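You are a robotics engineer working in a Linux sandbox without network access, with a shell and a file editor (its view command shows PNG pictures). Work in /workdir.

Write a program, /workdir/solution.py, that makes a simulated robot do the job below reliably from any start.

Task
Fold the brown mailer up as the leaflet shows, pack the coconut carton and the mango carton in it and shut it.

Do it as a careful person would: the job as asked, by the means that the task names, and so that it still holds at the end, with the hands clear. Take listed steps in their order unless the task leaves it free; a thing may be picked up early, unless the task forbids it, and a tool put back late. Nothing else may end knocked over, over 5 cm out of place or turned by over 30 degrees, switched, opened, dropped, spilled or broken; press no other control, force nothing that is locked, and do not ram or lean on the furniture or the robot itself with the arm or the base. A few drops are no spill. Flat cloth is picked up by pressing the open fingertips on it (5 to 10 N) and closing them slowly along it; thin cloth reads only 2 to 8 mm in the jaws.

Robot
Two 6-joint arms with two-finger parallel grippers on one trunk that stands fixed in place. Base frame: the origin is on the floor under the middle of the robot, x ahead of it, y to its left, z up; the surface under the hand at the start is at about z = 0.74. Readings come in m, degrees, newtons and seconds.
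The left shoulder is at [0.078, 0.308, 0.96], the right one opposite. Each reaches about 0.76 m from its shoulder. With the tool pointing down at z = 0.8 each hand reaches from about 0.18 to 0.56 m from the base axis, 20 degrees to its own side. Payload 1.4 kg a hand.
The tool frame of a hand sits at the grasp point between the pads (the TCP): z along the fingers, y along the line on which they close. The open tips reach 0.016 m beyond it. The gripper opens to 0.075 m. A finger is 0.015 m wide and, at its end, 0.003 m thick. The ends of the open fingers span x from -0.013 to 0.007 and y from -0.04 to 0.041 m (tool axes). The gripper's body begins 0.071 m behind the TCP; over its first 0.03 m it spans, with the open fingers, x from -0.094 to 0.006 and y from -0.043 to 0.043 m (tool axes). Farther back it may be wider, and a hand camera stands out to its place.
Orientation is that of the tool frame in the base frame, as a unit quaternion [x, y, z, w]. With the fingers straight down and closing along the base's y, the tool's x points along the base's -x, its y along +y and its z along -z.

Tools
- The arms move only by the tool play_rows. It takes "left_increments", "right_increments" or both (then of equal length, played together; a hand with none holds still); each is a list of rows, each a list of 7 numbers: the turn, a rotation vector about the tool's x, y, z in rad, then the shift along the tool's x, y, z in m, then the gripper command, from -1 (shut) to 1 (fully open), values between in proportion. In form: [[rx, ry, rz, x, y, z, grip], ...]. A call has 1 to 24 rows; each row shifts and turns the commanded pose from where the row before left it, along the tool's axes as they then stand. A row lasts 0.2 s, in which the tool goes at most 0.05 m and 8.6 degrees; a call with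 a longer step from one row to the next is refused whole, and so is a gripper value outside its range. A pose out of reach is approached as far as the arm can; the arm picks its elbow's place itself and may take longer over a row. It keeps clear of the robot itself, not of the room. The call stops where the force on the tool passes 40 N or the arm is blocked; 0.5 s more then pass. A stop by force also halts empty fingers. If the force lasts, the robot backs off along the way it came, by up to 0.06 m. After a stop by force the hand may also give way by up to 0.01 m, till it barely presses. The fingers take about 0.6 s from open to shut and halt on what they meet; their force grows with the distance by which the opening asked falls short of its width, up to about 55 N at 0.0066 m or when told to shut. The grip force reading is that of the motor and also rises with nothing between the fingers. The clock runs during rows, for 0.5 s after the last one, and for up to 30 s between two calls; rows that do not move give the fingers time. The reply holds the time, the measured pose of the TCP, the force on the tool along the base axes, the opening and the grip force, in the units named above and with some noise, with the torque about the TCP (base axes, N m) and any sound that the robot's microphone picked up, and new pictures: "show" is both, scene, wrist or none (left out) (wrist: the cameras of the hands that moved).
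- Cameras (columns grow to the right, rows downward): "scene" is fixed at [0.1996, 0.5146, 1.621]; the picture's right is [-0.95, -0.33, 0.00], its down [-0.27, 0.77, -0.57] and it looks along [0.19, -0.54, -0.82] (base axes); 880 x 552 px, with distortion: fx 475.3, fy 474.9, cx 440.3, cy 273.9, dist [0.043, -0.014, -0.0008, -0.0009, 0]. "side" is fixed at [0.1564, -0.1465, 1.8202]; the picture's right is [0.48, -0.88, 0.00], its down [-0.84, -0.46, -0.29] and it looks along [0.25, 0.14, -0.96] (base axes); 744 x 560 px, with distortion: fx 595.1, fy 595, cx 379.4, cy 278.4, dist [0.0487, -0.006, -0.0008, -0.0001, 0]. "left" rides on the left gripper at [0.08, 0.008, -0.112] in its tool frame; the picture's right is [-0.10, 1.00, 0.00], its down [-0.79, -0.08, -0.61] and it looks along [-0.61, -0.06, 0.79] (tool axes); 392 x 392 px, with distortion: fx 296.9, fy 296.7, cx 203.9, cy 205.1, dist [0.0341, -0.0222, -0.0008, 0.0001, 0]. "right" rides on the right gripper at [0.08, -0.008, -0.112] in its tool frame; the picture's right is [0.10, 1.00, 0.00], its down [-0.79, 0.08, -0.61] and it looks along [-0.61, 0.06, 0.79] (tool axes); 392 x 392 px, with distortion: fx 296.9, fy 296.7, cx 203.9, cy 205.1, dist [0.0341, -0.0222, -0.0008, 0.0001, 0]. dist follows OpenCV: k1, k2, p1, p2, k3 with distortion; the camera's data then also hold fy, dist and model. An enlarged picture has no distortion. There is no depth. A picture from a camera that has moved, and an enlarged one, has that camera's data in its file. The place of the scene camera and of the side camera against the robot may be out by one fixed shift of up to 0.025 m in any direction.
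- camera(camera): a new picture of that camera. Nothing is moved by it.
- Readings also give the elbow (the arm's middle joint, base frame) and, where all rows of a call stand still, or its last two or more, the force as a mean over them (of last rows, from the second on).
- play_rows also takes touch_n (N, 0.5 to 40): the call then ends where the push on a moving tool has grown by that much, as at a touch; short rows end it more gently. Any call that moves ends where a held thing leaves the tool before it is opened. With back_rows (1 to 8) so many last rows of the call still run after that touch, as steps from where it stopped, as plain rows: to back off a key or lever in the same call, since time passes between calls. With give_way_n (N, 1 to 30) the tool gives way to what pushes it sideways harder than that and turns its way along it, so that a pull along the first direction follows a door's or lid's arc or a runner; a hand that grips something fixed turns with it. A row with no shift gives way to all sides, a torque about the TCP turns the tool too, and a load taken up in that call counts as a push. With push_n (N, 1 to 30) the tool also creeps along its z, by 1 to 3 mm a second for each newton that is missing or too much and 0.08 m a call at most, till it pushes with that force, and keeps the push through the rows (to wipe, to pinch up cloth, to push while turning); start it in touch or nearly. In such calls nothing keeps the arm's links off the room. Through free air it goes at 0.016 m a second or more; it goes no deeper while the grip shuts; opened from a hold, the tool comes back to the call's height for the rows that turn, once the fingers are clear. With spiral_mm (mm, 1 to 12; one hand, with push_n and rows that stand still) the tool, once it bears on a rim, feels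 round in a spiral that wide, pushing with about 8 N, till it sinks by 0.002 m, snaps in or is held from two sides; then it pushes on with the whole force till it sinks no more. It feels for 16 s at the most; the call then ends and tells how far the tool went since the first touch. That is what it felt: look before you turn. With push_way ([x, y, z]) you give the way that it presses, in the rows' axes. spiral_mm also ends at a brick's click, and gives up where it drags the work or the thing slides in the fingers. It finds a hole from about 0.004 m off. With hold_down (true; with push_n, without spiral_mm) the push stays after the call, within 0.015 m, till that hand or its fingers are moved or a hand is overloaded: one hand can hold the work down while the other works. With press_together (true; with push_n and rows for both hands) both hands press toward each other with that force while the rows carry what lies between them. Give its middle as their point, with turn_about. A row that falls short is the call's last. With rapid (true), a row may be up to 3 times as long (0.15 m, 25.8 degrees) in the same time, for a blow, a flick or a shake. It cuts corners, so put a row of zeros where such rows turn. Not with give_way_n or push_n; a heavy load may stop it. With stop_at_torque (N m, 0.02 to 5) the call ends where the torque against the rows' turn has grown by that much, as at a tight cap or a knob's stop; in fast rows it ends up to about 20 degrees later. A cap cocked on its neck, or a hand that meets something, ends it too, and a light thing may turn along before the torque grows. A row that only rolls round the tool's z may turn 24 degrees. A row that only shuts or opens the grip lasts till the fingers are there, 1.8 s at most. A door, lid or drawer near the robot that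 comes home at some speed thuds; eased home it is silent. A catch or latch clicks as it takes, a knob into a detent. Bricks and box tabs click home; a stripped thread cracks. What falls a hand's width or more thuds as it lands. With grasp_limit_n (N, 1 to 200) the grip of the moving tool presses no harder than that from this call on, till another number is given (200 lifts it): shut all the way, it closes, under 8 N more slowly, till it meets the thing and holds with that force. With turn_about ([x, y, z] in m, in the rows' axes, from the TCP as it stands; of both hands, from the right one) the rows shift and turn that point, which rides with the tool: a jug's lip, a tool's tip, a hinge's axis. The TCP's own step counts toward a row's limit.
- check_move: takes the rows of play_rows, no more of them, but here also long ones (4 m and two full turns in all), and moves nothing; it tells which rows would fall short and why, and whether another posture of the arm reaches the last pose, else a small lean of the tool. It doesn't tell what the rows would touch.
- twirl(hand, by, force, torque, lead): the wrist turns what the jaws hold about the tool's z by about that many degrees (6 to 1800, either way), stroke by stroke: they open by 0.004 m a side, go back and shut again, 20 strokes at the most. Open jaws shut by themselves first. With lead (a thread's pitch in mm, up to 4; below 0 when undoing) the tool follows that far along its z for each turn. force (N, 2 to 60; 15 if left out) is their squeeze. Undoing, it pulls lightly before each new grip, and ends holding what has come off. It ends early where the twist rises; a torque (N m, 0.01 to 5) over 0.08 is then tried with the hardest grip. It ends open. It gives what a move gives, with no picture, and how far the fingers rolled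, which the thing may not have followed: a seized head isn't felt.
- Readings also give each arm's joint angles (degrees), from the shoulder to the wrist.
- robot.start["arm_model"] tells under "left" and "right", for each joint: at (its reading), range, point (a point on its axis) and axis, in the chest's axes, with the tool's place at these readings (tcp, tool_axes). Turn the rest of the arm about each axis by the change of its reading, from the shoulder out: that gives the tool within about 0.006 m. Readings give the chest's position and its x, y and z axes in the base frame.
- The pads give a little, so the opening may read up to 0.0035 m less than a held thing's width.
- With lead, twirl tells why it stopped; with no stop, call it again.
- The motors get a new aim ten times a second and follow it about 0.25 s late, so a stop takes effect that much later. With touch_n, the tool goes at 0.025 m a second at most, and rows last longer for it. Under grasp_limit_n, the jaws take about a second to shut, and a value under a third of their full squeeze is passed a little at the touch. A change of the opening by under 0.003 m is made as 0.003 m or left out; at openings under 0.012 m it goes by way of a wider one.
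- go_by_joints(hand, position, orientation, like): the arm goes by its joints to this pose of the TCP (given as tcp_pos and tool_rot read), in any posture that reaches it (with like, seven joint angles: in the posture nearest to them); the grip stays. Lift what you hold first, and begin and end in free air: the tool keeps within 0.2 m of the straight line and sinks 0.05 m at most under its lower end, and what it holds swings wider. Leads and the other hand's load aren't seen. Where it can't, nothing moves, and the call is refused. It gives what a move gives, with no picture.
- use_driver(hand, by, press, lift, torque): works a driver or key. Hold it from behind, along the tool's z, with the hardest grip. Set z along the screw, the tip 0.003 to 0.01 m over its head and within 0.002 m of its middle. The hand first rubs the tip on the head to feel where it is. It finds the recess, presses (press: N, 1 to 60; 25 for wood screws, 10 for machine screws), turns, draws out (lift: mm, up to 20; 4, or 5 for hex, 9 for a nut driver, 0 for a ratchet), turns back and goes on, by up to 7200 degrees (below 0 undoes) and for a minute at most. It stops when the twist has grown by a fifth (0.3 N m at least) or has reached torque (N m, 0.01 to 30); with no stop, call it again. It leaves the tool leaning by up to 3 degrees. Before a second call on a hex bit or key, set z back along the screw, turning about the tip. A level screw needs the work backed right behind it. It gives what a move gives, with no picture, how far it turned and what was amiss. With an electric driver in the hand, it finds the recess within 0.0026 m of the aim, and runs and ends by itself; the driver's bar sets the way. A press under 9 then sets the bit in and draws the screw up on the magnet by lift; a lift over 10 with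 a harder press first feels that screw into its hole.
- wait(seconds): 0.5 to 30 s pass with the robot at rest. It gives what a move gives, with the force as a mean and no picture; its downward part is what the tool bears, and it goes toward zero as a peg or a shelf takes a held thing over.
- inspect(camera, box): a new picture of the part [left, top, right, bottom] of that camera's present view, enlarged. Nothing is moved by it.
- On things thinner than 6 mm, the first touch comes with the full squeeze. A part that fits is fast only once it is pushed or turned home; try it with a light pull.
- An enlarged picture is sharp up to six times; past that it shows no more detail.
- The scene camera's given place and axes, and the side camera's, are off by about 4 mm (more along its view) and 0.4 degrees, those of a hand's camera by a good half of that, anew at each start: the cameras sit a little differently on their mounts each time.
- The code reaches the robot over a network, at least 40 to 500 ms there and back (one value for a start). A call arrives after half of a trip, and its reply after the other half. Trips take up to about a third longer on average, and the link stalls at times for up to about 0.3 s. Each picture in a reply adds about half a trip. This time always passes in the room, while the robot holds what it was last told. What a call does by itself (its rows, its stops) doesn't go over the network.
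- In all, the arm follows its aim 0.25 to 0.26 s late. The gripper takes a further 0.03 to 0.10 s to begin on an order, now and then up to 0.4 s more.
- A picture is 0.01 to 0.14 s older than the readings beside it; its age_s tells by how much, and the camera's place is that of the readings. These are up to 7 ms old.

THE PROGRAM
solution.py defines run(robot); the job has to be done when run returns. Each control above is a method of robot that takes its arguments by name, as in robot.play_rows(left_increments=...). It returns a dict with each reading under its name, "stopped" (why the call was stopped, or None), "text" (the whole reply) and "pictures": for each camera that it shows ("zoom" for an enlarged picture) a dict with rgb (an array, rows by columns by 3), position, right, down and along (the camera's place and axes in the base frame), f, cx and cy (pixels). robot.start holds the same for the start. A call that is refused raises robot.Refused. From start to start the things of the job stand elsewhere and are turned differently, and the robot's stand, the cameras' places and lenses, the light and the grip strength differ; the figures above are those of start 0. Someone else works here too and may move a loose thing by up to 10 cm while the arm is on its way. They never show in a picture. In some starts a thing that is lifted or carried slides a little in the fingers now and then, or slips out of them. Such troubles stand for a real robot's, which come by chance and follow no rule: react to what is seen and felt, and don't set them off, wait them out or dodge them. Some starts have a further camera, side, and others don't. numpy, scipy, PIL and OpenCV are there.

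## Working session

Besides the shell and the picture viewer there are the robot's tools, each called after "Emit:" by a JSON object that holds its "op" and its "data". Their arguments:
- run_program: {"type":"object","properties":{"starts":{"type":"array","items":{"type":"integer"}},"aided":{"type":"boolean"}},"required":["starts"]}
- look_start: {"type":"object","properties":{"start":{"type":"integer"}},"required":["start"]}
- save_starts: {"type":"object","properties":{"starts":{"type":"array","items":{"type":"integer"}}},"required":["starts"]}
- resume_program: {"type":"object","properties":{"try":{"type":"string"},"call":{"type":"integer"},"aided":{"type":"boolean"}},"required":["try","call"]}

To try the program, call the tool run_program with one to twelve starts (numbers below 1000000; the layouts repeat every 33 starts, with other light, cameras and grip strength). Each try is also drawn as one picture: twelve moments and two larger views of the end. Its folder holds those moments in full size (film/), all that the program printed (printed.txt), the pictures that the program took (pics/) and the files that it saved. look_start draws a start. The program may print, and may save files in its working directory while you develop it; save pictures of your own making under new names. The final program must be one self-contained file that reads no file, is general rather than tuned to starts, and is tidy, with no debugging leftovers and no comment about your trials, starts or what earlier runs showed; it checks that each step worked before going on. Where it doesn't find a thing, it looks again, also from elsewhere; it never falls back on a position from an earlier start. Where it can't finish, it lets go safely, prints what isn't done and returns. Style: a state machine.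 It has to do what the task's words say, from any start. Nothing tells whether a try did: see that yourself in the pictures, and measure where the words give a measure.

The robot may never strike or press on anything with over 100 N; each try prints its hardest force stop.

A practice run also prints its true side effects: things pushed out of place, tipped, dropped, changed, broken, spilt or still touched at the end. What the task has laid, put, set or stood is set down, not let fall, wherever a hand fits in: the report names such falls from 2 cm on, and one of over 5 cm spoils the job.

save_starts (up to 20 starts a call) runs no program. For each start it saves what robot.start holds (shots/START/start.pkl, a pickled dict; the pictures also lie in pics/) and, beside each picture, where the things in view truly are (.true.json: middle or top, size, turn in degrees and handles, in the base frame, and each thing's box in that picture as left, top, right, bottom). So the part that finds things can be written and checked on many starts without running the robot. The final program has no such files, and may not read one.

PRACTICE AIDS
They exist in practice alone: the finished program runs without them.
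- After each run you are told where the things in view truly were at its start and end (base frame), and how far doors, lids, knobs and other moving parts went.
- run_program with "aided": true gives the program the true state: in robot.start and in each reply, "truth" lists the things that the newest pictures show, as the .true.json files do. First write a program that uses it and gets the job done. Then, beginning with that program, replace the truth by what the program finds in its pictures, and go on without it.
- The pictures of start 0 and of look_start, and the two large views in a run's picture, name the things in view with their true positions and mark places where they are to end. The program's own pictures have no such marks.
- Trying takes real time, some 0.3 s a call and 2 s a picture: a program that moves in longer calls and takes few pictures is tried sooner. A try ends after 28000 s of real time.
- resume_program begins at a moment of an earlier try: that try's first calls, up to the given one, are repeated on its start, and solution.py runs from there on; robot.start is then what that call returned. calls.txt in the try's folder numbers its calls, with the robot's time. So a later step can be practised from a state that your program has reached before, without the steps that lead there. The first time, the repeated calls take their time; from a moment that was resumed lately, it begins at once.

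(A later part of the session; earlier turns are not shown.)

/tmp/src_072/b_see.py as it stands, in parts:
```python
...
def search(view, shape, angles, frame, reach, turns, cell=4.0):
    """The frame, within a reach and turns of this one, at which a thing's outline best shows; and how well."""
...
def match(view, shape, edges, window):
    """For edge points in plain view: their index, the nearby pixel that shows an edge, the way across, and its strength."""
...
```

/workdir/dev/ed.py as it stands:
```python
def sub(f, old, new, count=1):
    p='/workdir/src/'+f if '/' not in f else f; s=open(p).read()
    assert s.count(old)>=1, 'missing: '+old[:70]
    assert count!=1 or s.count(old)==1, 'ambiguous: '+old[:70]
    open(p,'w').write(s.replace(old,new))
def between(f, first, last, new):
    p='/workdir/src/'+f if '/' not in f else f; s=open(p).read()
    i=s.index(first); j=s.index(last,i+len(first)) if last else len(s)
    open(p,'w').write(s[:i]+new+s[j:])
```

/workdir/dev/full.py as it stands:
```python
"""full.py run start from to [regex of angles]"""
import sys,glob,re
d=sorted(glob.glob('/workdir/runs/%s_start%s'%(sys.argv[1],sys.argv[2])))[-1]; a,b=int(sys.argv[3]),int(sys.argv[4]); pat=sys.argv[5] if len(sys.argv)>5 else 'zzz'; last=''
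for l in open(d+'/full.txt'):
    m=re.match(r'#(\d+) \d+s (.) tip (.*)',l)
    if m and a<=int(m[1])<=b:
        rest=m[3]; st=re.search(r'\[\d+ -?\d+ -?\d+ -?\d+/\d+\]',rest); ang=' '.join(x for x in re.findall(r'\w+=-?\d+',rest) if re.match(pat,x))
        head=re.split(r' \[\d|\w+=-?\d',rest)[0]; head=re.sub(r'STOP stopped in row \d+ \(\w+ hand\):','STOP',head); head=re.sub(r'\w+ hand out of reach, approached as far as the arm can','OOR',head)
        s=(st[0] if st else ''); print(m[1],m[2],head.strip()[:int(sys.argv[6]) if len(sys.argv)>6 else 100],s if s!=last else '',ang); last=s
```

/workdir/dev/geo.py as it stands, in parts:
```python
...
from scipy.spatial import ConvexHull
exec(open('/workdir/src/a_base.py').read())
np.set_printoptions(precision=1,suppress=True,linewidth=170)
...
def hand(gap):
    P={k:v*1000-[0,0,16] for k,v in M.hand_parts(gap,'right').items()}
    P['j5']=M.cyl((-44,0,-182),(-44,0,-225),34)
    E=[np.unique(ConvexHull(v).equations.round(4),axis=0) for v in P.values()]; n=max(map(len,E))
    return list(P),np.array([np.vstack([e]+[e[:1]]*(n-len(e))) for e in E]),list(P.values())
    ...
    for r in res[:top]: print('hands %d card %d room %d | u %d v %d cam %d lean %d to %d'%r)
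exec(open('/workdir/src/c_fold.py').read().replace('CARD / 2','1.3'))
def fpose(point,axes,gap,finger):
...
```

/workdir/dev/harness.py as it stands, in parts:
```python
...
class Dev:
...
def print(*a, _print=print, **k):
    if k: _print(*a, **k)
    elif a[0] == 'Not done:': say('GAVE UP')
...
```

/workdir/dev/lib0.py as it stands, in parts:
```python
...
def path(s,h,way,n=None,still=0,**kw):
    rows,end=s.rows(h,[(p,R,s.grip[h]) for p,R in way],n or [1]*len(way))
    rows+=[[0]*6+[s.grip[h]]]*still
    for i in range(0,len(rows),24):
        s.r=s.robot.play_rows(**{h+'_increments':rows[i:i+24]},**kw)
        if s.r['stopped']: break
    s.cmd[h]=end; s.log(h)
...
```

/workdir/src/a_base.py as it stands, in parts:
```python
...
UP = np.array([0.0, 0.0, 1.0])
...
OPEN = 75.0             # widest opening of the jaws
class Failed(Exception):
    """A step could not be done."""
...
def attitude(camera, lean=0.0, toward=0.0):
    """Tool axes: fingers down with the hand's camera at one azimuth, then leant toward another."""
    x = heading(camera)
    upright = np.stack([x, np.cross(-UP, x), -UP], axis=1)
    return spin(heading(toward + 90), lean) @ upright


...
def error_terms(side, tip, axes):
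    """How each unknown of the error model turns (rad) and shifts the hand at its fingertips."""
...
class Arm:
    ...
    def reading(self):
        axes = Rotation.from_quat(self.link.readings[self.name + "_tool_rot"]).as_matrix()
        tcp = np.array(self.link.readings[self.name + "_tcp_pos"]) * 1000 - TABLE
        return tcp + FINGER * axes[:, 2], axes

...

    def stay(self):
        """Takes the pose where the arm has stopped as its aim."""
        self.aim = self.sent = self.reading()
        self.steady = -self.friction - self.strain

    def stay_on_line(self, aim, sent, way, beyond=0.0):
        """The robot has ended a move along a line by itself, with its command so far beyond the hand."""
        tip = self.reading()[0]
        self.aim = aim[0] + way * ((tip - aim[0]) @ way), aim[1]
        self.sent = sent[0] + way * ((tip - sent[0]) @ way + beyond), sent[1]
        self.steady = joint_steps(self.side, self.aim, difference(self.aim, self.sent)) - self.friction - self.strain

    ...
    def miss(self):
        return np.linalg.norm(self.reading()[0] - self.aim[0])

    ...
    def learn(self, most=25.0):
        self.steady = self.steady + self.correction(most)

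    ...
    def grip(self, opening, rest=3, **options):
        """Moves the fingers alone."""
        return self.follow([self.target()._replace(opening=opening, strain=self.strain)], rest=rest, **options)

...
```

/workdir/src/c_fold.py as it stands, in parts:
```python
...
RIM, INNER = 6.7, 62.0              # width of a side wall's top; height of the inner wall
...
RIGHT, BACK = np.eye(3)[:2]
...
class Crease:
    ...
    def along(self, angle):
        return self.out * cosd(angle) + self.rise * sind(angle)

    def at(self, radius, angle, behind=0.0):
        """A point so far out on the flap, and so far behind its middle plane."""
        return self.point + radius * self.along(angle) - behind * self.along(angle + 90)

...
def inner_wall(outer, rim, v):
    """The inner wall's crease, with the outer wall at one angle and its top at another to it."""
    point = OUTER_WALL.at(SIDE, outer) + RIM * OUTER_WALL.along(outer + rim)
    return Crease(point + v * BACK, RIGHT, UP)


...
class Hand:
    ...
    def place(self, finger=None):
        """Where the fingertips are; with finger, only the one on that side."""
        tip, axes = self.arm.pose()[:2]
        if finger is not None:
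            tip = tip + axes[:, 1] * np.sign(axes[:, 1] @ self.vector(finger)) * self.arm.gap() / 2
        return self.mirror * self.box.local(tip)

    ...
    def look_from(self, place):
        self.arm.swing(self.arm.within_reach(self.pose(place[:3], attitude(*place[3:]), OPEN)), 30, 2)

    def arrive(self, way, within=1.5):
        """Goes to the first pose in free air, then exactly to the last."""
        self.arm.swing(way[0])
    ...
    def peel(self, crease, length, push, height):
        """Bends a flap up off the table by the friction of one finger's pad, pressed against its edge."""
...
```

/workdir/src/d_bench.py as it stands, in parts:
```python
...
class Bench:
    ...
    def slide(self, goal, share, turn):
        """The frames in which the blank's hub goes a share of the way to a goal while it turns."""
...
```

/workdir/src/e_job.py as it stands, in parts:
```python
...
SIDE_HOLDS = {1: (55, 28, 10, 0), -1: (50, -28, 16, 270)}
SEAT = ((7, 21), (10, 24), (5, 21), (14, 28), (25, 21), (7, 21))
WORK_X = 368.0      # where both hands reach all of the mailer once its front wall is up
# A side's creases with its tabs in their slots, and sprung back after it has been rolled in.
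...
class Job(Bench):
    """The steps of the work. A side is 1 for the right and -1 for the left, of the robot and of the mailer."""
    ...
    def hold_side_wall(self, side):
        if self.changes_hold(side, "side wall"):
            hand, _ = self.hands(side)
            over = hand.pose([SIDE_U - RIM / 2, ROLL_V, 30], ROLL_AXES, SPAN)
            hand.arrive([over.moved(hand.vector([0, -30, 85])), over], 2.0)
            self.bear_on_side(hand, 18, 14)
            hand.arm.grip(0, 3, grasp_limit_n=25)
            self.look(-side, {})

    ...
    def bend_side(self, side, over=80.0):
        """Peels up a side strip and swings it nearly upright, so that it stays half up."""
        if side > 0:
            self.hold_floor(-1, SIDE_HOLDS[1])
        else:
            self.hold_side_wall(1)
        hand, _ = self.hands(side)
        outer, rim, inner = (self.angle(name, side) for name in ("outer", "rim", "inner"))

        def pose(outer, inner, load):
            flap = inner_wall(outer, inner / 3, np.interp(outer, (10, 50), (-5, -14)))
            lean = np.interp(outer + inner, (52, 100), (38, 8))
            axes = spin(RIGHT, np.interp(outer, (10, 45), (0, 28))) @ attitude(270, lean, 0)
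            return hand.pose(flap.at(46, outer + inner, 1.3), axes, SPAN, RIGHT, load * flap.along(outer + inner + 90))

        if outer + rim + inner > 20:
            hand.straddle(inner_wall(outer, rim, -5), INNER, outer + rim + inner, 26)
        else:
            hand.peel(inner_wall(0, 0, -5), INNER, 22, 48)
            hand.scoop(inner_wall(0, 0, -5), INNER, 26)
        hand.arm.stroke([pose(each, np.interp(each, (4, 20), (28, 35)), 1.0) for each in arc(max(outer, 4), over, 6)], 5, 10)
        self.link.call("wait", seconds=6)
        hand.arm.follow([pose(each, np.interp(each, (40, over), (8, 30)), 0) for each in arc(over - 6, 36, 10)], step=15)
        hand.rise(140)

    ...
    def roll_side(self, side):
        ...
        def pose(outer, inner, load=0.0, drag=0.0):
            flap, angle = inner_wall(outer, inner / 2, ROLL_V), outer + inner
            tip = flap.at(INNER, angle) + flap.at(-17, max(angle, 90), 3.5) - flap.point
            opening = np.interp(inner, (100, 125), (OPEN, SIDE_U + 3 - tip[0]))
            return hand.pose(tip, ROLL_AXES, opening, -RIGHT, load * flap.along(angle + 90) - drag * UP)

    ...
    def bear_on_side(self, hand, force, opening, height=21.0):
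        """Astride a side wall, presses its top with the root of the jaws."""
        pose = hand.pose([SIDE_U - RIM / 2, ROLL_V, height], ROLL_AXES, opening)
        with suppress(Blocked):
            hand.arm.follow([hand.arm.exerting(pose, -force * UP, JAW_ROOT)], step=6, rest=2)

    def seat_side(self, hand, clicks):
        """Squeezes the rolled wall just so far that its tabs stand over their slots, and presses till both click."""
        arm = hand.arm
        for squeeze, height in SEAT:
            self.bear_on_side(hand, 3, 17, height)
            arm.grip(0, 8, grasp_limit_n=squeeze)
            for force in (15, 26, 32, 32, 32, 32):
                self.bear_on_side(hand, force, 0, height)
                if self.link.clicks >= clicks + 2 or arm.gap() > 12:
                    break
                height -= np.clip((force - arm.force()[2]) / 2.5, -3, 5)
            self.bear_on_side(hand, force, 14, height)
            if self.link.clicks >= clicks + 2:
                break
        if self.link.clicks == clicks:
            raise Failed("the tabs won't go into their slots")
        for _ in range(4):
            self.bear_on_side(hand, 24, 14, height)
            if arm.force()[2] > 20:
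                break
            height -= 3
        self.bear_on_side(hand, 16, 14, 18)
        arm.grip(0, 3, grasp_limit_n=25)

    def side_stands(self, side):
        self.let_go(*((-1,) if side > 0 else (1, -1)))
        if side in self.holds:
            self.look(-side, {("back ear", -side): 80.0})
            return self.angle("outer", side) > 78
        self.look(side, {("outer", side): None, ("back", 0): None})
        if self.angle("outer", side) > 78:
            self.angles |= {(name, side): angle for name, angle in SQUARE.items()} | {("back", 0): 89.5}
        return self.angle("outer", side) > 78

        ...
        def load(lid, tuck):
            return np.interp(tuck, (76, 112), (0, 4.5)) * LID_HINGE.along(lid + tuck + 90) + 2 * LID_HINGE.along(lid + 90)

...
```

```bash
cd /workdir && python - <<'E'
import re,glob
for d in sorted(glob.glob('/workdir/runs/07[23]_start*')):
    on=None; out=[]
    for l in open(d+'/full.txt'):
        if re.match(r'\d+ ',l):
            on='R' if 'bend the right side' in l else 'L' if 'bend the left side' in l else None
            if on: out.append('\n  '+on+':')
        elif on and ' %s tip'%on.lower() in l:
            g=lambda k:(re.search(k+on+r'=(-?\d+)',l) or [0,'0'])[1]
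            s='%s/%s/%s'%(g('out'),g('top'),g('in'))+('!' if 'click' in l else '')
            m=re.search(r'tip (\S+) \S+ (\S+)',l)
            if not out[-1].startswith(s+'('): out.append(s+'(%s,%s)'%(m[1],m[2]))
    if out: print(d[-7:],' '.join(out)[:1500])
E
```

```text
start10 
  R: 0/0/0(217,101) 0/15/22(192,41) 3/13/43(173,48) 0/0/19(223,23) 5/2/21(192,32) 15/7/30(176,67) 33/8/31(153,92) 49/8/32(124,106) 67/7/30(92,114) 78/8/32(70,115) 42/0/20(171,84)
start11 
  R: 0/0/0(216,103) 0/15/20(193,40) 2/13/43(176,47) 0/0/19(225,23) 4/2/21(193,32) 15/7/29(178,65) 34/8/31(152,93) 49/7/30(126,106) 66/8/31(94,114) 78/8/32(69,114) 43/0/19(172,83)
start13 
  R: 0/0/0(218,101) 0/15/23(192,42) 4/13/43(174,51) 0/0/19(223,25) 4/2/20(194,31) 14/7/30(179,65) 33/8/31(153,92) 49/8/32(125,106) 68/7/30(92,115) 79/8/30(71,115) 42/0/19(172,82)
start19 
  R: 0/0/0(215,101) 0/15/25(190,43) 0/16/34(183,49) 0/4/15(224,24) 6/5/17(192,33) 16/10/24(176,65) 34/10/24(153,92) 51/10/24(125,107) 68/10/24(92,114) 80/10/23(72,115) 43/4/15(170,83)
start28 
  R: 0/0/0(216,103) 0/15/22(192,41) 4/14/40(175,48) 0/2/17(224,23) 5/3/19(192,31) 15/8/28(176,66) 33/9/28(152,91) 50/9/29(124,107) 67/9/28(92,114) 79/9/28(70,114) 43/2/17(171,83) 
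  L: 0/0/0(-213,107) 0/17/20(-192,42) 4/17/33(-178,49) 0/5/14(-224,24) 5/6/15(-194,31) 14/12/22(-179,65) 23/17/30(-159,89) 45/16/28(-125,107) 63/14/26(-96,115) 76/14/25(-71,115) 39/6/14(-177,78) 0/6/14(-177,142)
start30 
  R: 0/0/0(215,102) 0/15/24(192,40) 0/14/34(184,47) 0/0/14(223,23) 6/3/17(194,30) 16/8/25(178,65) 35/8/25(153,92) 52/8/25(124,107) 70/7/23(94,114) 83/7/22(70,115) 45/0/14(173,84) 
  L: 0/0/0(-214,105) 0/18/19(-190,43) 0/18/28(-184,51) 0/5/10(-224,24) 4/7/11(-198,31) 14/13/19(-182,66) 27/17/24(-157,90) 49/14/20(-126,107) 67/12/18(-95,115) 80/12/18(-71,115) 41/6/11(-177,80) 0/6/11(-178,144)
_start4 
  R: 0/0/0(216,101) 0/15/22(192,41) 0/15/42(175,49) 0/4/18(224,23) 4/4/19(194,31) 14/9/28(178,65) 31/10/30(154,90) 47/10/30(126,106) 66/10/29(93,115) 77/10/31(70,116) 41/4/18(173,81) 
  L: 0/0/0(-217,99) 0/16/19(-191,40) 0/16/28(-185,47) 0/4/11(-224,23) 6/6/13(-193,31) 15/13/21(-177,65) 31/13/23(-154,91) 52/11/19(-124,106) 68/10/18(-94,114) 81/10/18(-71,115) 43/4/11(-172,80) 0/4/11(-171,142)
_start6 
  R: 0/0/0(215,101) 0/16/21(192,41) 0/16/38(178,49) 0/4/16(224,22) 4/5/18(192,30) 14/10/26(177,65) 32/11/27(154,90) 48/11/27(125,104) 67/10/26(93,117) 78/11/26(70,116) 42/4/16(174,83)
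start13 
  L: 0/0/0(-214,109) 7/12/11(-188,43) 6/17/15(-182,50) 0/3/0(-225,24) 5/5/2(-199,27) 14/11/8(-186,61) 30/16/12(-158,87) 52/13/9(-127,106) 71/11/7(-95,115) 85/10/6(-71,115) 42/4/0(-178,75) 0/4/0(-182,140)
```

```bash
cd /workdir && python - <<'E'
import sys; sys.path.insert(0,'dev')
from ed import *
between('e_job.py','    def seat_side(','    def side_stands','''    def press_side(self, hand, opening, clicks):
        """Presses a side wall's top ever harder, till two more clicks have been heard; then opens under that load."""
        height = 21.0
        for force in (14, 22, 26, 26, 26, 26, 26):
            self.bear_on_side(hand, force, opening, height)
            height -= np.clip((force - hand.arm.force()[2]) / 3.5, -3, 3)
            if self.link.clicks >= clicks + 2 and hand.arm.force()[2] > 10:
                break
        self.bear_on_side(hand, force, 14, height)

    def seat_side(self, hand, clicks):
        """Closes the jaws just so far that the tabs stand over their slots, since a squeezed wall doesn't slide."""
        for opening in SEAT_OPENINGS:
            self.bear_on_side(hand, 0, 17)
            hand.arm.grip(opening, 4, grasp_limit_n=200)
            self.press_side(hand, opening, clicks)
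            if self.link.clicks >= clicks + 2:
                break
        if self.link.clicks == clicks:
            raise Failed("the tabs won't go into their slots")
        self.press_side(hand, 14, self.link.clicks - 1)
        self.bear_on_side(hand, 16, 14, 18)
        hand.arm.grip(0, 3, grasp_limit_n=25)

''')
sub('e_job.py','SEAT = ((7, 21), (10, 24), (5, 21), (14, 28), (25, 21), (7, 21))\n','SEAT_OPENINGS = (10.0, 9.0, 11.0, 10.0, 8.0, 12.0)     # of jaws that bring a rolled wall\'s tabs over their slots\n')
sub('e_job.py','''            tip = flap.at(INNER, angle) + flap.at(-17, max(angle, 90), 3.5) - flap.point
''','''            reach = np.interp(angle, (105, 128, 165, 190), (45, 26, 26, 45))    # near its foot, the wall's top bends first
            tip = flap.at(INNER, angle) + flap.at(reach - INNER, max(angle, 90), 3.5) - flap.point
''')
sub('e_job.py','''-RIGHT, load * flap.along(angle + 90) - drag * UP)''','''-RIGHT, load * 45 / reach * flap.along(angle + 90) - drag * UP)''')
sub('e_job.py','hand.peel(inner_wall(0, 0, -5), INNER, 22, 48)','hand.peel(inner_wall(0, 0, -5), INNER, 22, 45 + 2 * self.attempt)')
sub('c_fold.py','''attitude(*place[3:]), OPEN)), 30, 2)
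''','''attitude(*place[3:]), OPEN)), 30, 2)
        if self.arm.miss() > 6:
            self.arm.learn()
''')
E
cat > /tmp/e1.py <<'E'
_seat=Job.roll_side
def seat(self,side):
    Dev.quiet=False; Dev.only='(in|top|out)'+' RL'[side]; _seat(self,side); Dev.quiet=True; Dev.only=''
Job.roll_side=seat
Dev.stop=16
E
python dev/build.py /tmp/e1.py 072_start13:14; python dev/full.py 073 13 528 540 'zzz' 80
```

```text
resume try 072_start13 call 401
529 r 594 -238 224 |e 40 143 4 |F -2 -1 -1 |g 75 [417 -8 1 -91/0] 
530 r 591 -394 241 |e 37 -14 21 |F -1 1 -1 |g 75  
531 l -399 11 101 |e -22 39 1 |F 0 -2 0 |g 75  
533 l -409 82 55 |e -20 39 2 |F 1 -3 1 |g 75  
534 l -401 61 35 |e -12 18 1 |F 1 1 0 |g 75  
535 l -398 56 34 |e -9 13 0 |F -1 -1 0 |g 75  
536 l -395 53 34 |e -6 10 0 |F 0 -3 1 |g 75  
537 l -392 49 34 |e -3 6 -0 |F -0 2 -0 |g 75  
538 r 309 14 181 |e 109 44 11 |F -1 -2 -1 |g 75  
539 r 208 11 171 |e 8 41 1 |F -0 -3 -1 |g 75  
540 l -398 63 88 |e -9 21 -2 |F -0 0 -2 |g 75  
```

Emit:
{"op": "resume_program", "data": {"try": "072_start13", "call": 401, "aided": true}}

```text
start 13: the program ran to its end; ended at 943 s after 41 calls; force stops 0; side effects: none; picture: runs/077_start13/film.png
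truly, at the start (base frame, m): brown mailer middle [0.358, 0.045, 0.741], turned -161.0 degrees; coconut carton middle [0.395, 0.316, 0.75], turned -37.0 degrees; brown mailer inside top [0.359, 0.042, 0.743], turned -161.0 degrees; mango carton middle [0.389, -0.369, 0.75], turned 75.0 degrees; brown mailer right lid wing middle [0.314, -0.154, 0.741], turned to 0.0 degrees (shut 90.0, open 0.0); brown mailer lid middle [0.414, -0.12, 0.741], turned to -0.0 degrees (shut 90.0, open 0.0); brown mailer tuck flap middle [0.441, -0.198, 0.741], turned to -0.0 degrees (shut 90.0, open 0.0); brown mailer right back ear middle [0.277, -0.074, 0.741], turned to 0.0 degrees (shut 90.0, open 0.0); brown mailer back wall middle [0.386, -0.038, 0.741], turned to -0.0 degrees (shut 90.0, open 0.0); brown mailer left lid wing middle [0.514, -0.086, 0.741], turned to 0.0 degrees (shut 90.0, open 0.0); brown mailer right outer wall middle [0.239, 0.005, 0.741], turned to -0.0 degrees (shut 90.0, open 0.0); brown mailer left back ear middle [0.494, 0.0, 0.741], turned to 0.0 degrees (shut 90.0, open 0.0); brown mailer right wall top middle [0.206, -0.006, 0.741], turned to -0.0 degrees (shut 90.0, open 0.0); brown mailer right inner wall middle [0.174, -0.017, 0.741], turned to -0.0 degrees (shut 90.0, open 0.0); brown mailer left outer wall middle [0.476, 0.086, 0.741], turned to -0.0 degrees (shut 90.0, open 0.0); brown mailer right front ear middle [0.221, 0.09, 0.741], turned to -0.0 degrees (shut 90.0, open 0.0)
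truly, at the end (base frame, m): brown mailer middle [0.435, -0.071, 0.741], turned -103.0 degrees; coconut carton middle [0.461, 0.381, 0.75], turned 1.0 degrees; brown mailer inside top [0.439, -0.072, 0.743], turned -103.0 degrees; mango carton middle [0.387, -0.369, 0.75], turned 74.0 degrees
truly, parts that move: brown mailer right lid wing turns from 90 (shut) to 0 (open) degrees: 0 at the start, 0 to 0 on the way, 0 at the end; brown mailer lid turns from 90 (shut) to 0 (open) degrees: -0 at the start, -0.1 to -0 on the way, -0.1 at the end; brown mailer tuck flap turns from 90 (shut) to 0 (open) degrees: -0 at the start, -0 to -0 on the way, -0 at the end; brown mailer right back ear turns from 90 (shut) to 0 (open) degrees: 0 at the start, 0 to 90 on the way, 89.5 at the end; brown mailer back wall turns from 90 (shut) to 0 (open) degrees: -0 at the start, -0 to 88.1 on the way, 88.1 at the end; brown mailer left lid wing turns from 90 (shut) to 0 (open) degrees: 0 at the start, 0 to 0.5 on the way, 0.5 at the end; brown mailer right outer wall turns from 90 (shut) to 0 (open) degrees: -0 at the start, -0 to 90.4 on the way, 89.6 at the end; brown mailer left back ear turns from 90 (shut) to 0 (open) degrees: 0 at the start, 0 to 75.3 on the way, 75.2 at the end
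```

```bash
cd /workdir; cut -c1-170 runs/077_start13/log.txt | sed 's/STOP stopped in row . (right hand): the held thing left the tool; the comma/LEFT/'
```

```text
15 roll in the right side #401 867s
#415 892s r tip 88 26 25 |e -2 3 4 |F -0 0 -0 |g 13 LEFT  [393 0 1 -89/0] back=88 beL=75 beR=90 feL
#417 895s r tip 90 14 12 |e 1 -9 -9 |F -0 1 4 |g 10 heard: click, click [389 -1 1 -91/0] back=88 beL=75 beR=90 feL=90 feR=90 inR=99 outR=90 topR=81
  look L [381 -6 -92] off -1 -1 -0.6 a0.64 beL=75/75 
#441 942s r tip 562 -347 218 |e -0 -1 -2 |F -1 -0 -1 |g 75 heard: thud [435 -71 1 -103/0] 
```

```bash
cd /workdir && python dev/full.py 077 13 403 426 'inR|outR|topR' 50; python - <<'E'
import pickle,numpy as np
from scipy.spatial.transform import Rotation as R
np.set_printoptions(precision=1,suppress=True)
for run,a,b in (('073_start13',402,404),('073_start13',434,540)):
  D=pickle.load(open(f'runs/{run}/data.pkl','rb'))
  for side,sent,read,F,T,stop,n in D:
    if a<=n<=b and (side==1 or n>=514): print(n,side,'at',read[0].round(),'sent-read',sent[0]-read[0],np.degrees(R.from_matrix(sent[1]@read[1].T).as_rotvec()),'F',F,'STOP'*stop)
E
```

```text
403 r 237 23 138 |e 1 -0 0 |F -1 1 -1 |g 75 |O -0 -1 7 [390 -2 2 -90/0] inR=19
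404 r 235 22 77 |e -0 -1 -0 |F 0 0 0 |g 75  inR=19 outR=39
405 r 160 27 109 |e -6 4 3 |F 2 -1 1 |g 75 [391 -2 2 -90/0] inR=26 outR=66 topR=5
406 r 127 21 100 |e 1 -2 -1 |F 2 -2 2 |g 75 [391 -2 1 -90/0] inR=28 outR=84 topR=6
407 r 108 21 87 |e -0 -2 -2 |F 3 -1 3 |g 75 |O -0 -1 7  inR=43 outR=90 topR=20
408 r 99 24 80 |e -1 1 0 |F 1 -1 3 |g 75 |O 1 -1 6  inR=46 outR=90 topR=34
409 r 83 23 63 |e 3 0 -0 |F 1 -1 3 |g 75 |O -0 -1 6  inR=47 outR=90 topR=58
410 r 77 21 49 |e 2 -2 -1 |F 1 -0 2 |g 58 |O -1 -1 6  inR=47 outR=84 topR=76
411 r 75 23 39 |e 1 -0 0 |F -0 0 3 |g 46 |O -1 -0 6  inR=49 outR=87 topR=84
412 r 78 23 30 |e -0 0 1 |F -0 -0 3 |g 36 |O -1 -1 7  inR=49 outR=90 topR=96
413 r 83 24 24 |e -1 1 1 |F 0 -5 10 |g 25 [391 -1 1 -90/0] inR=61 outR=90 topR=99
414 r 85 25 25 |e -5 2 4 |F 1 -3 5 |g 22 [392 -1 1 -89/0] inR=72 outR=89 topR=92
415 r 88 26 25 |e -2 3 4 |F -0 0 -0 |g 13 STOP the held  [393 0 1 -89/0] inR=103 outR=90 topR=77
416 r 87 25 22 |e -3 2 1 |F 2 -0 2 |g 10  inR=100 outR=90 topR=79
417 r 90 14 12 |e 1 -9 -9 |F -0 1 4 |g 10 heard: click,  [389 -1 1 -91/0] inR=99 outR=90 topR=81
418 r 91 13 10 |e 1 -10 -9 |F 2 -5 22 |g 10 [389 -1 2 -90/0] inR=89 outR=90 topR=90
419 r 89 14 10 |e -1 -9 -9 |F 1 -3 20 |g 14 [389 -1 1 -90/0] inR=89 outR=90 topR=90
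420 r 91 14 12 |e 1 -9 -9 |F -1 3 1 |g 14  inR=89 outR=90 topR=90
421 r 90 13 9 |e 0 -10 -9 |F 1 -3 23 |g 14 [389 -1 2 -90/0] inR=89 outR=90 topR=90
422 r 90 13 9 |e 1 -10 -9 |F 1 -3 21 |g 14  inR=89 outR=90 topR=90
423 r 91 12 6 |e 1 -11 -11 |F 1 -7 28 |g 14  inR=89 outR=90 topR=90
424 r 90 13 8 |e 0 -10 -9 |F 2 -4 25 |g 14 [389 -1 1 -90/0] inR=89 outR=90 topR=90
425 r 90 12 8 |e 1 -11 -10 |F 2 -6 28 |g 14  inR=89 outR=90 topR=90
426 r 90 12 8 |e 0 -11 -10 |F 0 -4 26 |g 14  inR=89 outR=90 topR=90
402 1 at [ 358. -121.  167.] sent-read [3.2 1.7 0.6] [ 0.8 -1.  -2.2] F [ 1.7  1.7 -0.4] 
403 1 at [ 414. -234.  150.] sent-read [ 1.8  2.8 -0.1] [ 0.1 -0.7  0.5] F [ 1.7  1.1 -0.3] 
404 1 at [ 412. -230.   88.] sent-read [ 2.2 -0.2 -0.8] [ 0.  -0.6 -0.7] F [-0.1 -0.6  2.7] 
434 1 at [425. -75.  29.] sent-read [-8.6  1.3 -8.1] [0.8 2.5 0.7] F [-6.9 -2.5 22.4] 
435 1 at [421. -75.  37.] sent-read [ 5.3  3.7 10.2] [ 1.6 -1.4 -0.1] F [ 1.4  0.4 -2.5] 
436 1 at [421. -76.  36.] sent-read [ 5.5  5.2 10.7] [ 2.1 -1.6 -0.4] F [ 0.4  0.7 -0.4] 
514 -1 at [433.  87.  16.] sent-read [-0.7 -1.7 -2.9] [-1.4  0.4  0.8] F [-12.2   2.8  27.1] 
515 -1 at [438.  85.  28.] sent-read [ 3.9 -2.7 10. ] [-1.2 -1.4  0.7] F [-0.7  0.7 -1.6] 
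516 -1 at [437.  86.  27.] sent-read [ 5.2 -3.8 10.7] [-1.8 -1.6  0.9] F [-0.5 -0.6  0.3] 
517 1 at [424. -79.  39.] sent-read [15.4 13.8 20.9] [ 4.2 -4.6 -0.9] F [-0.9 -1.6 -0.5] 
518 1 at [432. -72.  46.] sent-read [ 7.8  6.8 13.4] [ 2.3 -2.5 -0.6] F [-0.5 -0.7  0.8] 
519 1 at [400. -62. 146.] sent-read [ 1.3 -1.7 10.8] [ 0.9 -1.6 -1.1] F [-0.7 -1.  -0.9] 
520 1 at [ 409. -198.  176.] sent-read [-0.8  3.2  7.9] [ 1.7 -1.8  0.4] F [-1.5  0.1 -0.6] 
521 -1 at [447.  80.  36.] sent-read [ 9.4 -4.2 14.4] [-1.8 -2.7  1.1] F [ 0.1  0.5 -1.2] 
522 -1 at [450.  78.  39.] sent-read [ 6.2 -2.5 11.7] [-1.4 -2.3  0.7] F [-0.6  0.3 -0.3] 
523 -1 at [419.  74. 141.] sent-read [0.8 2.3 6.4] [-0.4 -0.7  1. ] F [ 1.   0.9 -1.1] 
524 -1 at [410. 213. 169.] sent-read [-1.  -0.9  6. ] [-0.8 -1.1 -0.5] F [-3.6 -1.5 -0.8] 
525 -1 at [409. 213. 169.] sent-read [-0.9 -1.   6. ] [-0.9 -1.1 -0.4] F [-2.3 -0.4 -0.8] 
527 -1 at [381. 162. 157.] sent-read [ 3.9 -0.7  6.9] [-0.6 -1.9  0.9] F [ 3.2 -0.2  0.1] 
529 1 at [ 168. -616.  230.] sent-read [-170.1    5.1   -0.2] [  5.6  -0.5 -46.8] F [-1.1  1.9 -1.3] 
530 1 at [   3. -614.  248.] sent-read [ -5.1   2.7 -17.8] [ 1.8 -1.9 -0.9] F [ 0.9  1.1 -1.3] 
531 -1 at [432. 392.  98.] sent-read [-1.1 -0.5  4. ] [-0.2 -0.8  0.8] F [-2.3 -0.2  0. ] 
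533 -1 at [503. 400.  52.] sent-read [ 0.5 -0.2  5.1] [-0.3 -0.6 -0.5] F [-3.5 -1.   1. ] 
534 -1 at [481. 392.  32.] sent-read [ 2.8 -3.5  3.3] [-1.1 -1.3 -0.1] F [ 0.5 -1.1  0.3] 
535 -1 at [475. 389.  32.] sent-read [ 0.7 -4.8  4.4] [-1.2 -0.7  0.1] F [-1.1  1.   0.5] 
536 -1 at [472. 387.  31.] sent-read [ 0.5 -4.7  4.6] [-1.1 -0.8  0.6] F [-3.5 -0.3  0.7] 
537 -1 at [469. 384.  31.] sent-read [ 1.4 -4.2  6.1] [-1.3 -1.1  0.9] F [ 1.6  0.3 -0.4] 
538 1 at [ 431. -316.  186.] sent-read [ -5.3 108.8  -2.3] [ 3.2 -3.7 26.8] F [-2.4  1.  -1.1] 
539 1 at [ 427. -210.  176.] sent-read [-1.1  2.4  7.7] [ 1.8 -1.8  0.4] F [-2.7  0.5 -1. ] 
540 -1 at [483. 389.  85.] sent-read [-2.5 -1.2 10.9] [-0.3 -0.4  0.5] F [ 0.4  0.2 -1.5] 
```

```bash
cd /workdir && python - <<'E'
import sys; sys.path.insert(0,'dev')
from ed import *
between('e_job.py','    def press_side(','    def seat_side','''    def press_side(self, hand, opening, clicks):
        """Presses a side wall's top ever harder till two more clicks have been heard; then opens under that load."""
        height = 19.0
        for force in (0, 6, 12, 16, 16, 16, 16, 16):
            self.bear_on_side(hand, force, opening, height)
            if self.link.clicks >= clicks + 2 and hand.arm.force()[2] > 20:
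                break
            height -= np.clip((26 - hand.arm.force()[2]) / 4.5, -3, 3)
        self.bear_on_side(hand, force, 14, height)

''')
sub('e_job.py','''        self.press_side(hand, 14, self.link.clicks - 1)
        self.bear_on_side(hand, 16, 14, 18)
''','''        self.bear_on_side(hand, 8, 14, 14)
''')
sub('e_job.py','self.bear_on_side(hand, 18, 14)\n','self.bear_on_side(hand, 8, 14, 14)\n')
between('a_base.py','    def stay(self):','    def stay_on_line','''    def stay(self):
        """Takes the pose where the arm has stopped as its aim. The robot then keeps only a little of the load."""
        self.aim = self.sent = self.reading()
        bent = np.linalg.norm(error_terms(self.side, *self.aim)[3:, :6] @ self.strain)
        self.strain = self.strain / max(1.0, bent / 10)
        self.steady = -self.friction - self.strain

''')
E
echo "" > /tmp/e1.py; python dev/build.py /tmp/e1.py 072_start13:14
```

```text
resume try 072_start13 call 401
```

Emit:
{"op": "resume_program", "data": {"try": "072_start13", "call": 401, "aided": true}}

```text
start 13: the program ran to its end; ended at 1540 s after 348 calls; force stops 1, the hardest at 44 N; side effects: none; picture: runs/078_start13/film.png
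truly, at the start (base frame, m): brown mailer middle [0.358, 0.045, 0.741], turned -161.0 degrees; coconut carton middle [0.395, 0.316, 0.75], turned -37.0 degrees; brown mailer inside top [0.359, 0.042, 0.743], turned -161.0 degrees; mango carton middle [0.389, -0.369, 0.75], turned 75.0 degrees; brown mailer right lid wing middle [0.314, -0.154, 0.741], turned to 0.0 degrees (shut 90.0, open 0.0); brown mailer lid middle [0.414, -0.12, 0.741], turned to -0.0 degrees (shut 90.0, open 0.0); brown mailer tuck flap middle [0.441, -0.198, 0.741], turned to -0.0 degrees (shut 90.0, open 0.0); brown mailer right back ear middle [0.277, -0.074, 0.741], turned to 0.0 degrees (shut 90.0, open 0.0); brown mailer back wall middle [0.386, -0.038, 0.741], turned to -0.0 degrees (shut 90.0, open 0.0); brown mailer left lid wing middle [0.514, -0.086, 0.741], turned to 0.0 degrees (shut 90.0, open 0.0); brown mailer right outer wall middle [0.239, 0.005, 0.741], turned to -0.0 degrees (shut 90.0, open 0.0); brown mailer left back ear middle [0.494, 0.0, 0.741], turned to 0.0 degrees (shut 90.0, open 0.0); brown mailer right wall top middle [0.206, -0.006, 0.741], turned to -0.0 degrees (shut 90.0, open 0.0); brown mailer right inner wall middle [0.174, -0.017, 0.741], turned to -0.0 degrees (shut 90.0, open 0.0); brown mailer left outer wall middle [0.476, 0.086, 0.741], turned to -0.0 degrees (shut 90.0, open 0.0); brown mailer right front ear middle [0.221, 0.09, 0.741], turned to -0.0 degrees (shut 90.0, open 0.0)
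truly, at the end (base frame, m): brown mailer middle [0.384, 0.008, 0.741], turned -82.0 degrees; coconut carton middle [0.376, 0.008, 0.753], turned -85.0 degrees; brown mailer inside top [0.388, 0.008, 0.743], turned -82.0 degrees; mango carton middle [0.376, 0.011, 0.774], turned 101.0 degrees
truly, parts that move: brown mailer right lid wing turns from 90 (shut) to 0 (open) degrees: 0 at the start, 0 to 33.3 on the way, 15.5 at the end; brown mailer lid turns from 90 (shut) to 0 (open) degrees: -0 at the start, -5 to 22.1 on the way, 9.2 at the end; brown mailer tuck flap turns from 90 (shut) to 0 (open) degrees: -0 at the start, -0.9 to -0 on the way, -0.6 at the end; brown mailer right back ear turns from 90 (shut) to 0 (open) degrees: 0 at the start, 0 to 90 on the way, 89.5 at the end; brown mailer back wall turns from 90 (shut) to 0 (open) degrees: -0 at the start, -0 to 91.2 on the way, 90.7 at the end; brown mailer left lid wing turns from 90 (shut) to 0 (open) degrees: 0 at the start, 0 to 156.3 on the way, 91.4 at the end; brown mailer right outer wall turns from 90 (shut) to 0 (open) degrees: -0 at the start, -0 to 90.4 on the way, 89.6 at the end; brown mailer left back ear turns from 90 (shut) to 0 (open) degrees: 0 at the start, 0 to 90.1 on the way, 89.5 at the end
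```

```bash
cd /workdir; sed 's/STOP stopped in row . (\w* hand): the held thing left the tool; the comma/LEFT/; s/\(fe\|be\)[LR]=[0-9]* //g' runs/078_start13/log.txt | cut -c1-190
```

```text
15 roll in the right side #401 867s
#429 910s r tip 89 23 13 |e -0 -0 -0 |F 3 -4 19 |g 10 heard: click, click [393 -1 1 -89/0] back=88 inR=93 outR=90 topR=87
  look L [385 -6 -90] off -1 0 0.3 a0.78 beL=72/74 
16 bend the left side #441 930s
  look L [386 -9 -90] off 0 1 0.3 a0.66 outL=43/? inL=-13/6 topL=25/8 
17 roll in the left side #464 982s
#492 1027s l tip -87 24 20 |e 2 1 4 |F -0 -2 1 |g 8 LEFTn  [395 -7 1 -90/0] back=86 inL=102 inR=90 outL=90 outR=90 topL=78 topR=91
#500 1037s l tip -88 25 14 |e 2 2 3 |F -0 -3 14 |g 14 heard: click, click [396 -7 1 -90/0] back=89 inL=91 inR=90 outL=90 outR=90 topL=89 topR=91
  look L [388 -10 -90] off -1 0 0.6 a0.68 outL=83/90 back=91/? 
18 pack the coconut carton #514 1061s
  took coconut left (0, 0) gap 45.4
  look L [390 -9 -88] off -0 3 0.7 a0.56  
19 pack the mango carton #542 1116s
  took mango right (0, 0) gap 45.4
  look R [391 -15 -91] off -1 1 0.6 a0.59  
19 pack the mango carton (again) #571 1172s
#578 1190s l tip -119 11 64 |e 22 19 30 |F -1 0 6 |g 75 STOP stopped in row 3 (left hand): the force on the tool passed its limit a  [376 1 1 -87/0] back=90 front=89 inL=91 inR=90 outL=90 ou
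  TROUBLE stopped in row 3 (left hand): the force on the tool passed its limit at 44 N  #578
  look L [391 -15 -91] off 22 -11 -2.8 a0.34!  
  TROUBLE the mailer isn't to be seen where it was #588
19 pack the mango carton (again) #596 1221s
  TROUBLE the mango carton is out of reach #602
  look L [391 -15 -91] off 22 -11 -2.8 a0.41!  
  TROUBLE the mailer isn't to be seen where it was #610
19 pack the mango carton (again) #618 1272s
  TROUBLE the mango carton is out of reach #622
  look R [370 -6 -89] off -1 2 0.9 a0.68  
20 fold the left wing #635 1309s
  look R [379 5 -82] off 0 1 0.7 a0.63  
  look L [380 4 -82] off 1 -0 0.6 a0.64  
  look L [379 3 -82] off -1 -1 0.3 a0.62 wL=95/92 
21 fold the right wing #662 1358s
  look L [380 3 -82] off 0 -1 0.7 a0.60  
  look R [380 4 -82] off -0 1 0.7 a0.66  
  look R [378 5 -82] off -0 1 1.1 a0.59 wR=23/14 *lid=-3/8 
21 fold the right wing (again) #694 1417s
  look R [378 4 -82] off 0 1 1.1 a0.59 wR=24/15 *lid=-3/9 
21 fold the right wing (again) #709 1449s
  look R [377 4 -83] off 0 2 0.9 a0.58 wR=17/15 *lid=-3/10 
21 fold the right wing (again) #724 1480s
  look R [377 5 -83] off -0 1 0.9 a0.60 wR=-1/16 *lid=-3/10 
  TROUBLE None #737
GAVE UP
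```

```bash
cd /workdir && python dev/full.py 078 13 636 712 'w[LR]|lid' 62 | awk 'NR<200' ; ls runs/078_start13/pics | sed -n '1,200p' | tr '\n' ' '
```

```text
636 r 200 -31 174 |e -0 -1 4 |F 0 1 0 |g 75 [386 8 1 -81/0] 
638 r 158 -59 153 |e -2 1 3 |F -1 2 -0 |g 75  
640 r 91 -52 117 |e -1 4 2 |F -1 -1 -0 |g 34  
641 r 65 -55 72 |e -1 1 -1 |F 0 0 2 |g 34  
642 r 65 -56 73 |e -1 0 0 |F -0 2 -2 |g 34  
643 r 42 -56 45 |e 0 0 0 |F 1 0 2 |g 34  
644 r 43 -56 44 |e 1 0 -1 |F 1 0 4 |g 3  
645 r 45 -56 41 |e 3 0 -4 |F 2 -1 21 |g 3 [387 8 1 -81/0] 
646 l -202 -31 170 |e -2 -1 -0 |F 1 2 0 |g 75 |O 2 -2 20  
648 l -161 -64 149 |e -1 -4 -1 |F 1 2 -0 |g 75 |O 2 -1 19  
650 l -166 115 150 |e -8 -1 -1 |F 0 -1 -0 |g 55 |O 1 -1 18  
651 l -109 110 126 |e -1 -6 -1 |F -1 -0 0 |g 55 |O 2 -1 20  
652 l -108 115 126 |e -0 -1 -1 |F -0 -3 0 |g 55 |O 2 -2 19  
653 l -119 73 128 |e -0 -0 0 |F -1 4 -2 |g 55 |O 3 -2 20 [387 8 2 -81/0] wL=9
654 l -100 55 129 |e -1 3 -0 |F -4 4 -1 |g 55 |O 2 -3 20 [387 8 2 -81/1] lid=10 wL=43
655 l -66 48 131 |e 2 -5 0 |F -2 -2 -0 |g 55 |O 2 -2 18 [387 8 1 -81/0] lid=-2 wL=115
656 l -46 48 125 |e -0 -3 -3 |F -2 -2 1 |g 19 |O 3 -2 18  wL=156
658 l -148 55 145 |e 0 5 -0 |F 0 1 -1 |g 56 |O 1 -1 19  wL=92
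659 l -193 -25 175 |e 7 5 5 |F -0 -1 -1 |g 75 |O 2 -2 19  wL=92
661 l -160 -62 147 |e 0 -2 -3 |F 1 2 2 |g 75 |O 3 -2 19  wL=92
663 r 42 -55 43 |e 2 2 -2 |F -1 0 8 |g 3 [387 8 2 -81/0] wL=92
664 r 46 -55 40 |e 6 2 -5 |F 1 -1 1 |g 32 [387 8 1 -81/0] wL=92
665 r 80 -55 138 |e 1 1 1 |F -0 0 -1 |g 32  wL=92
666 r 200 -35 174 |e 0 -5 4 |F -0 -2 -1 |g 75  wL=92
667 l -200 -29 167 |e 0 1 -3 |F 1 -1 0 |g 75  wL=92
669 l -159 -62 148 |e 1 -2 -2 |F -1 1 -1 |g 75  wL=92
671 l -95 -59 112 |e -3 -3 -3 |F -0 -1 1 |g 34  wL=92
672 l -69 -60 71 |e -3 -3 -2 |F -1 0 2 |g 34  wL=92
673 l -65 -57 73 |e 1 -0 0 |F -1 -0 -1 |g 34  wL=92
674 l -42 -58 44 |e -0 -2 -1 |F -1 -0 1 |g 34  wL=92
675 l -41 -56 45 |e 1 0 0 |F -1 -1 -1 |g 3  wL=92
676 l -44 -56 43 |e -2 0 -2 |F -1 -1 9 |g 2  wL=92
677 r 199 -30 172 |e -1 0 2 |F 1 -2 0 |g 75 |O -1 -0 11  wL=92
679 r 159 -59 150 |e -1 1 -0 |F -0 1 1 |g 75 |O -1 -0 11 [387 8 2 -81/0] wL=92
681 r 160 116 153 |e 1 1 1 |F -2 -4 1 |g 56 |O 0 -1 10 [387 8 1 -81/0] wL=92
682 r 107 114 124 |e -1 -2 -3 |F 1 4 0 |g 56 |O 0 -1 10  wL=92
683 r 110 117 126 |e 2 1 -1 |F 0 1 -1 |g 56 |O -2 -1 11 [387 8 2 -81/0] wL=92
684 r 107 114 127 |e -1 -1 -0 |F 1 5 -0 |g 56 |O 0 -1 12  wL=92
685 r 116 73 128 |e -3 -0 0 |F 0 5 0 |g 56 |O -2 -1 11  wL=92 wR=9
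686 r 102 59 131 |e 2 7 2 |F 5 5 -0 |g 56 |O -2 -1 13 [387 8 3 -81/1] lid=12 wL=92 wR=27
687 r 70 62 131 |e 1 8 -0 |F 2 1 2 |g 56 |O -1 -2 12 [387 9 3 -81/1] lid=20 wL=92 wR=14
688 r 44 56 128 |e -2 5 0 |F 0 -1 -1 |g 19 |O -1 -2 12 [387 9 2 -81/1] lid=15 wL=92 wR=17
690 r 146 52 149 |e -3 2 4 |F -1 -2 -1 |g 57 |O -1 -0 11 [386 8 1 -82/0] lid=8 wL=92 wR=14
691 r 195 -33 170 |e -5 -3 -0 |F -0 1 -1 |g 75 |O -0 -2 13  lid=8 wL=92 wR=14
693 r 157 -61 150 |e -3 -1 0 |F -0 2 1 |g 75 |O -0 -0 13 [386 8 2 -82/0] lid=8 wL=92 wR=14
695 r 166 104 155 |e -1 1 3 |F -2 -4 -0 |g 56 |O 0 -2 12 [386 8 1 -82/0] lid=8 wL=92 wR=14
696 r 116 100 123 |e -1 -3 -5 |F 3 4 0 |g 56 |O -0 -1 12  lid=8 wL=92 wR=14
697 r 117 106 129 |e 0 3 1 |F -1 -2 -1 |g 56 |O -1 -1 12  lid=8 wL=92 wR=14
698 r 117 101 128 |e 0 -3 0 |F -0 -3 0 |g 56 |O -1 -1 13  lid=8 wL=92 wR=14
699 r 116 103 127 |e -1 -0 -1 |F 2 5 0 |g 56 |O 0 -1 13  lid=8 wL=92 wR=14
700 r 112 63 128 |e -1 1 -0 |F 3 4 -0 |g 56 |O -2 -1 14 [386 8 2 -82/0] wL=92 wR=24
701 r 95 57 130 |e 2 6 1 |F 7 5 0 |g 56 |O -2 -1 14 [386 8 2 -81/1] lid=17 wL=92 wR=33
702 r 69 62 131 |e 0 8 0 |F 2 2 2 |g 56 |O -0 -2 13 [386 9 2 -81/1] lid=21 wL=92 wR=15
703 r 47 57 127 |e 1 6 -1 |F 2 2 -2 |g 19 |O -1 -2 13 [386 9 2 -81/0] lid=15 wL=92 wR=18
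705 r 147 54 148 |e -1 4 3 |F -2 -3 0 |g 56 |O -1 -1 12 [385 8 1 -82/0] lid=9 wL=92 wR=15
706 r 198 -31 170 |e -2 -1 -0 |F 0 1 -0 |g 75 |O -2 -2 14  lid=9 wL=92 wR=15
708 r 158 -60 150 |e -2 0 0 |F 0 2 1 |g 75 |O -1 -0 12 [385 8 2 -82/0] lid=9 wL=92 wR=15
710 r 168 104 155 |e 1 2 2 |F -2 -4 0 |g 56 |O -1 -1 12 [385 8 1 -82/0] lid=9 wL=92 wR=15
711 r 115 101 125 |e -3 -1 -2 |F 1 4 -0 |g 56 |O -1 -1 13 [385 8 2 -82/0] lid=9 wL=92 wR=15
712 r 119 103 130 |e 2 1 2 |F -1 -2 -0 |g 56 |O -2 -1 13  lid=9 wL=92 wR=15
455_right.json 455_right.png 494_left.json 494_left.png 496_left.json 496_left.png 518_left.json 518_left.png 520_left.json 520_left.png 569_left.json 569_left.png 571_left.json 571_left.png 576_left.json 576_left.png 579_left.json 579_left.png 595_left.json 595_left.png 597_left.json 597_left.png 599_left.json 599_left.png 605_right.json 605_right.png 608_right.json 608_right.png 625_right.json 625_right.png 627_right.json 627_right.png 629_right.json 629_right.png 632_right.json 632_right.png 634_scene.json 634_scene.png 645_left.json 645_left.png 647_left.json 647_left.png 659_left.json 659_left.png 661_scene.json 661_scene.png 667_left.json 667_left.png 669_left.json 669_left.png 681_left.json 681_left.png 689_right.json 689_right.png 692_right.json 692_right.png 694_right.json 694_right.png 697_right.json 697_right.png 699_right.json 699_right.png 707_left.json 707_left.png 709_left.json 709_left.png 720_left.json 720_left.png 722_left.json 722_left.png 728_left.json 728_left.png 730_left.json 730_left.png 739_right.json 739_right.png 741_right.json 741_right.png 753_right.json 753_right.png 755_right.json 755_right.png 768_right.json 768_right.png 771_right.json 771_right.png 784_right.json 784_right.png 786_right.json 786_right.png 797_right.json 797_right.png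 799_right.json 799_right.png 
```

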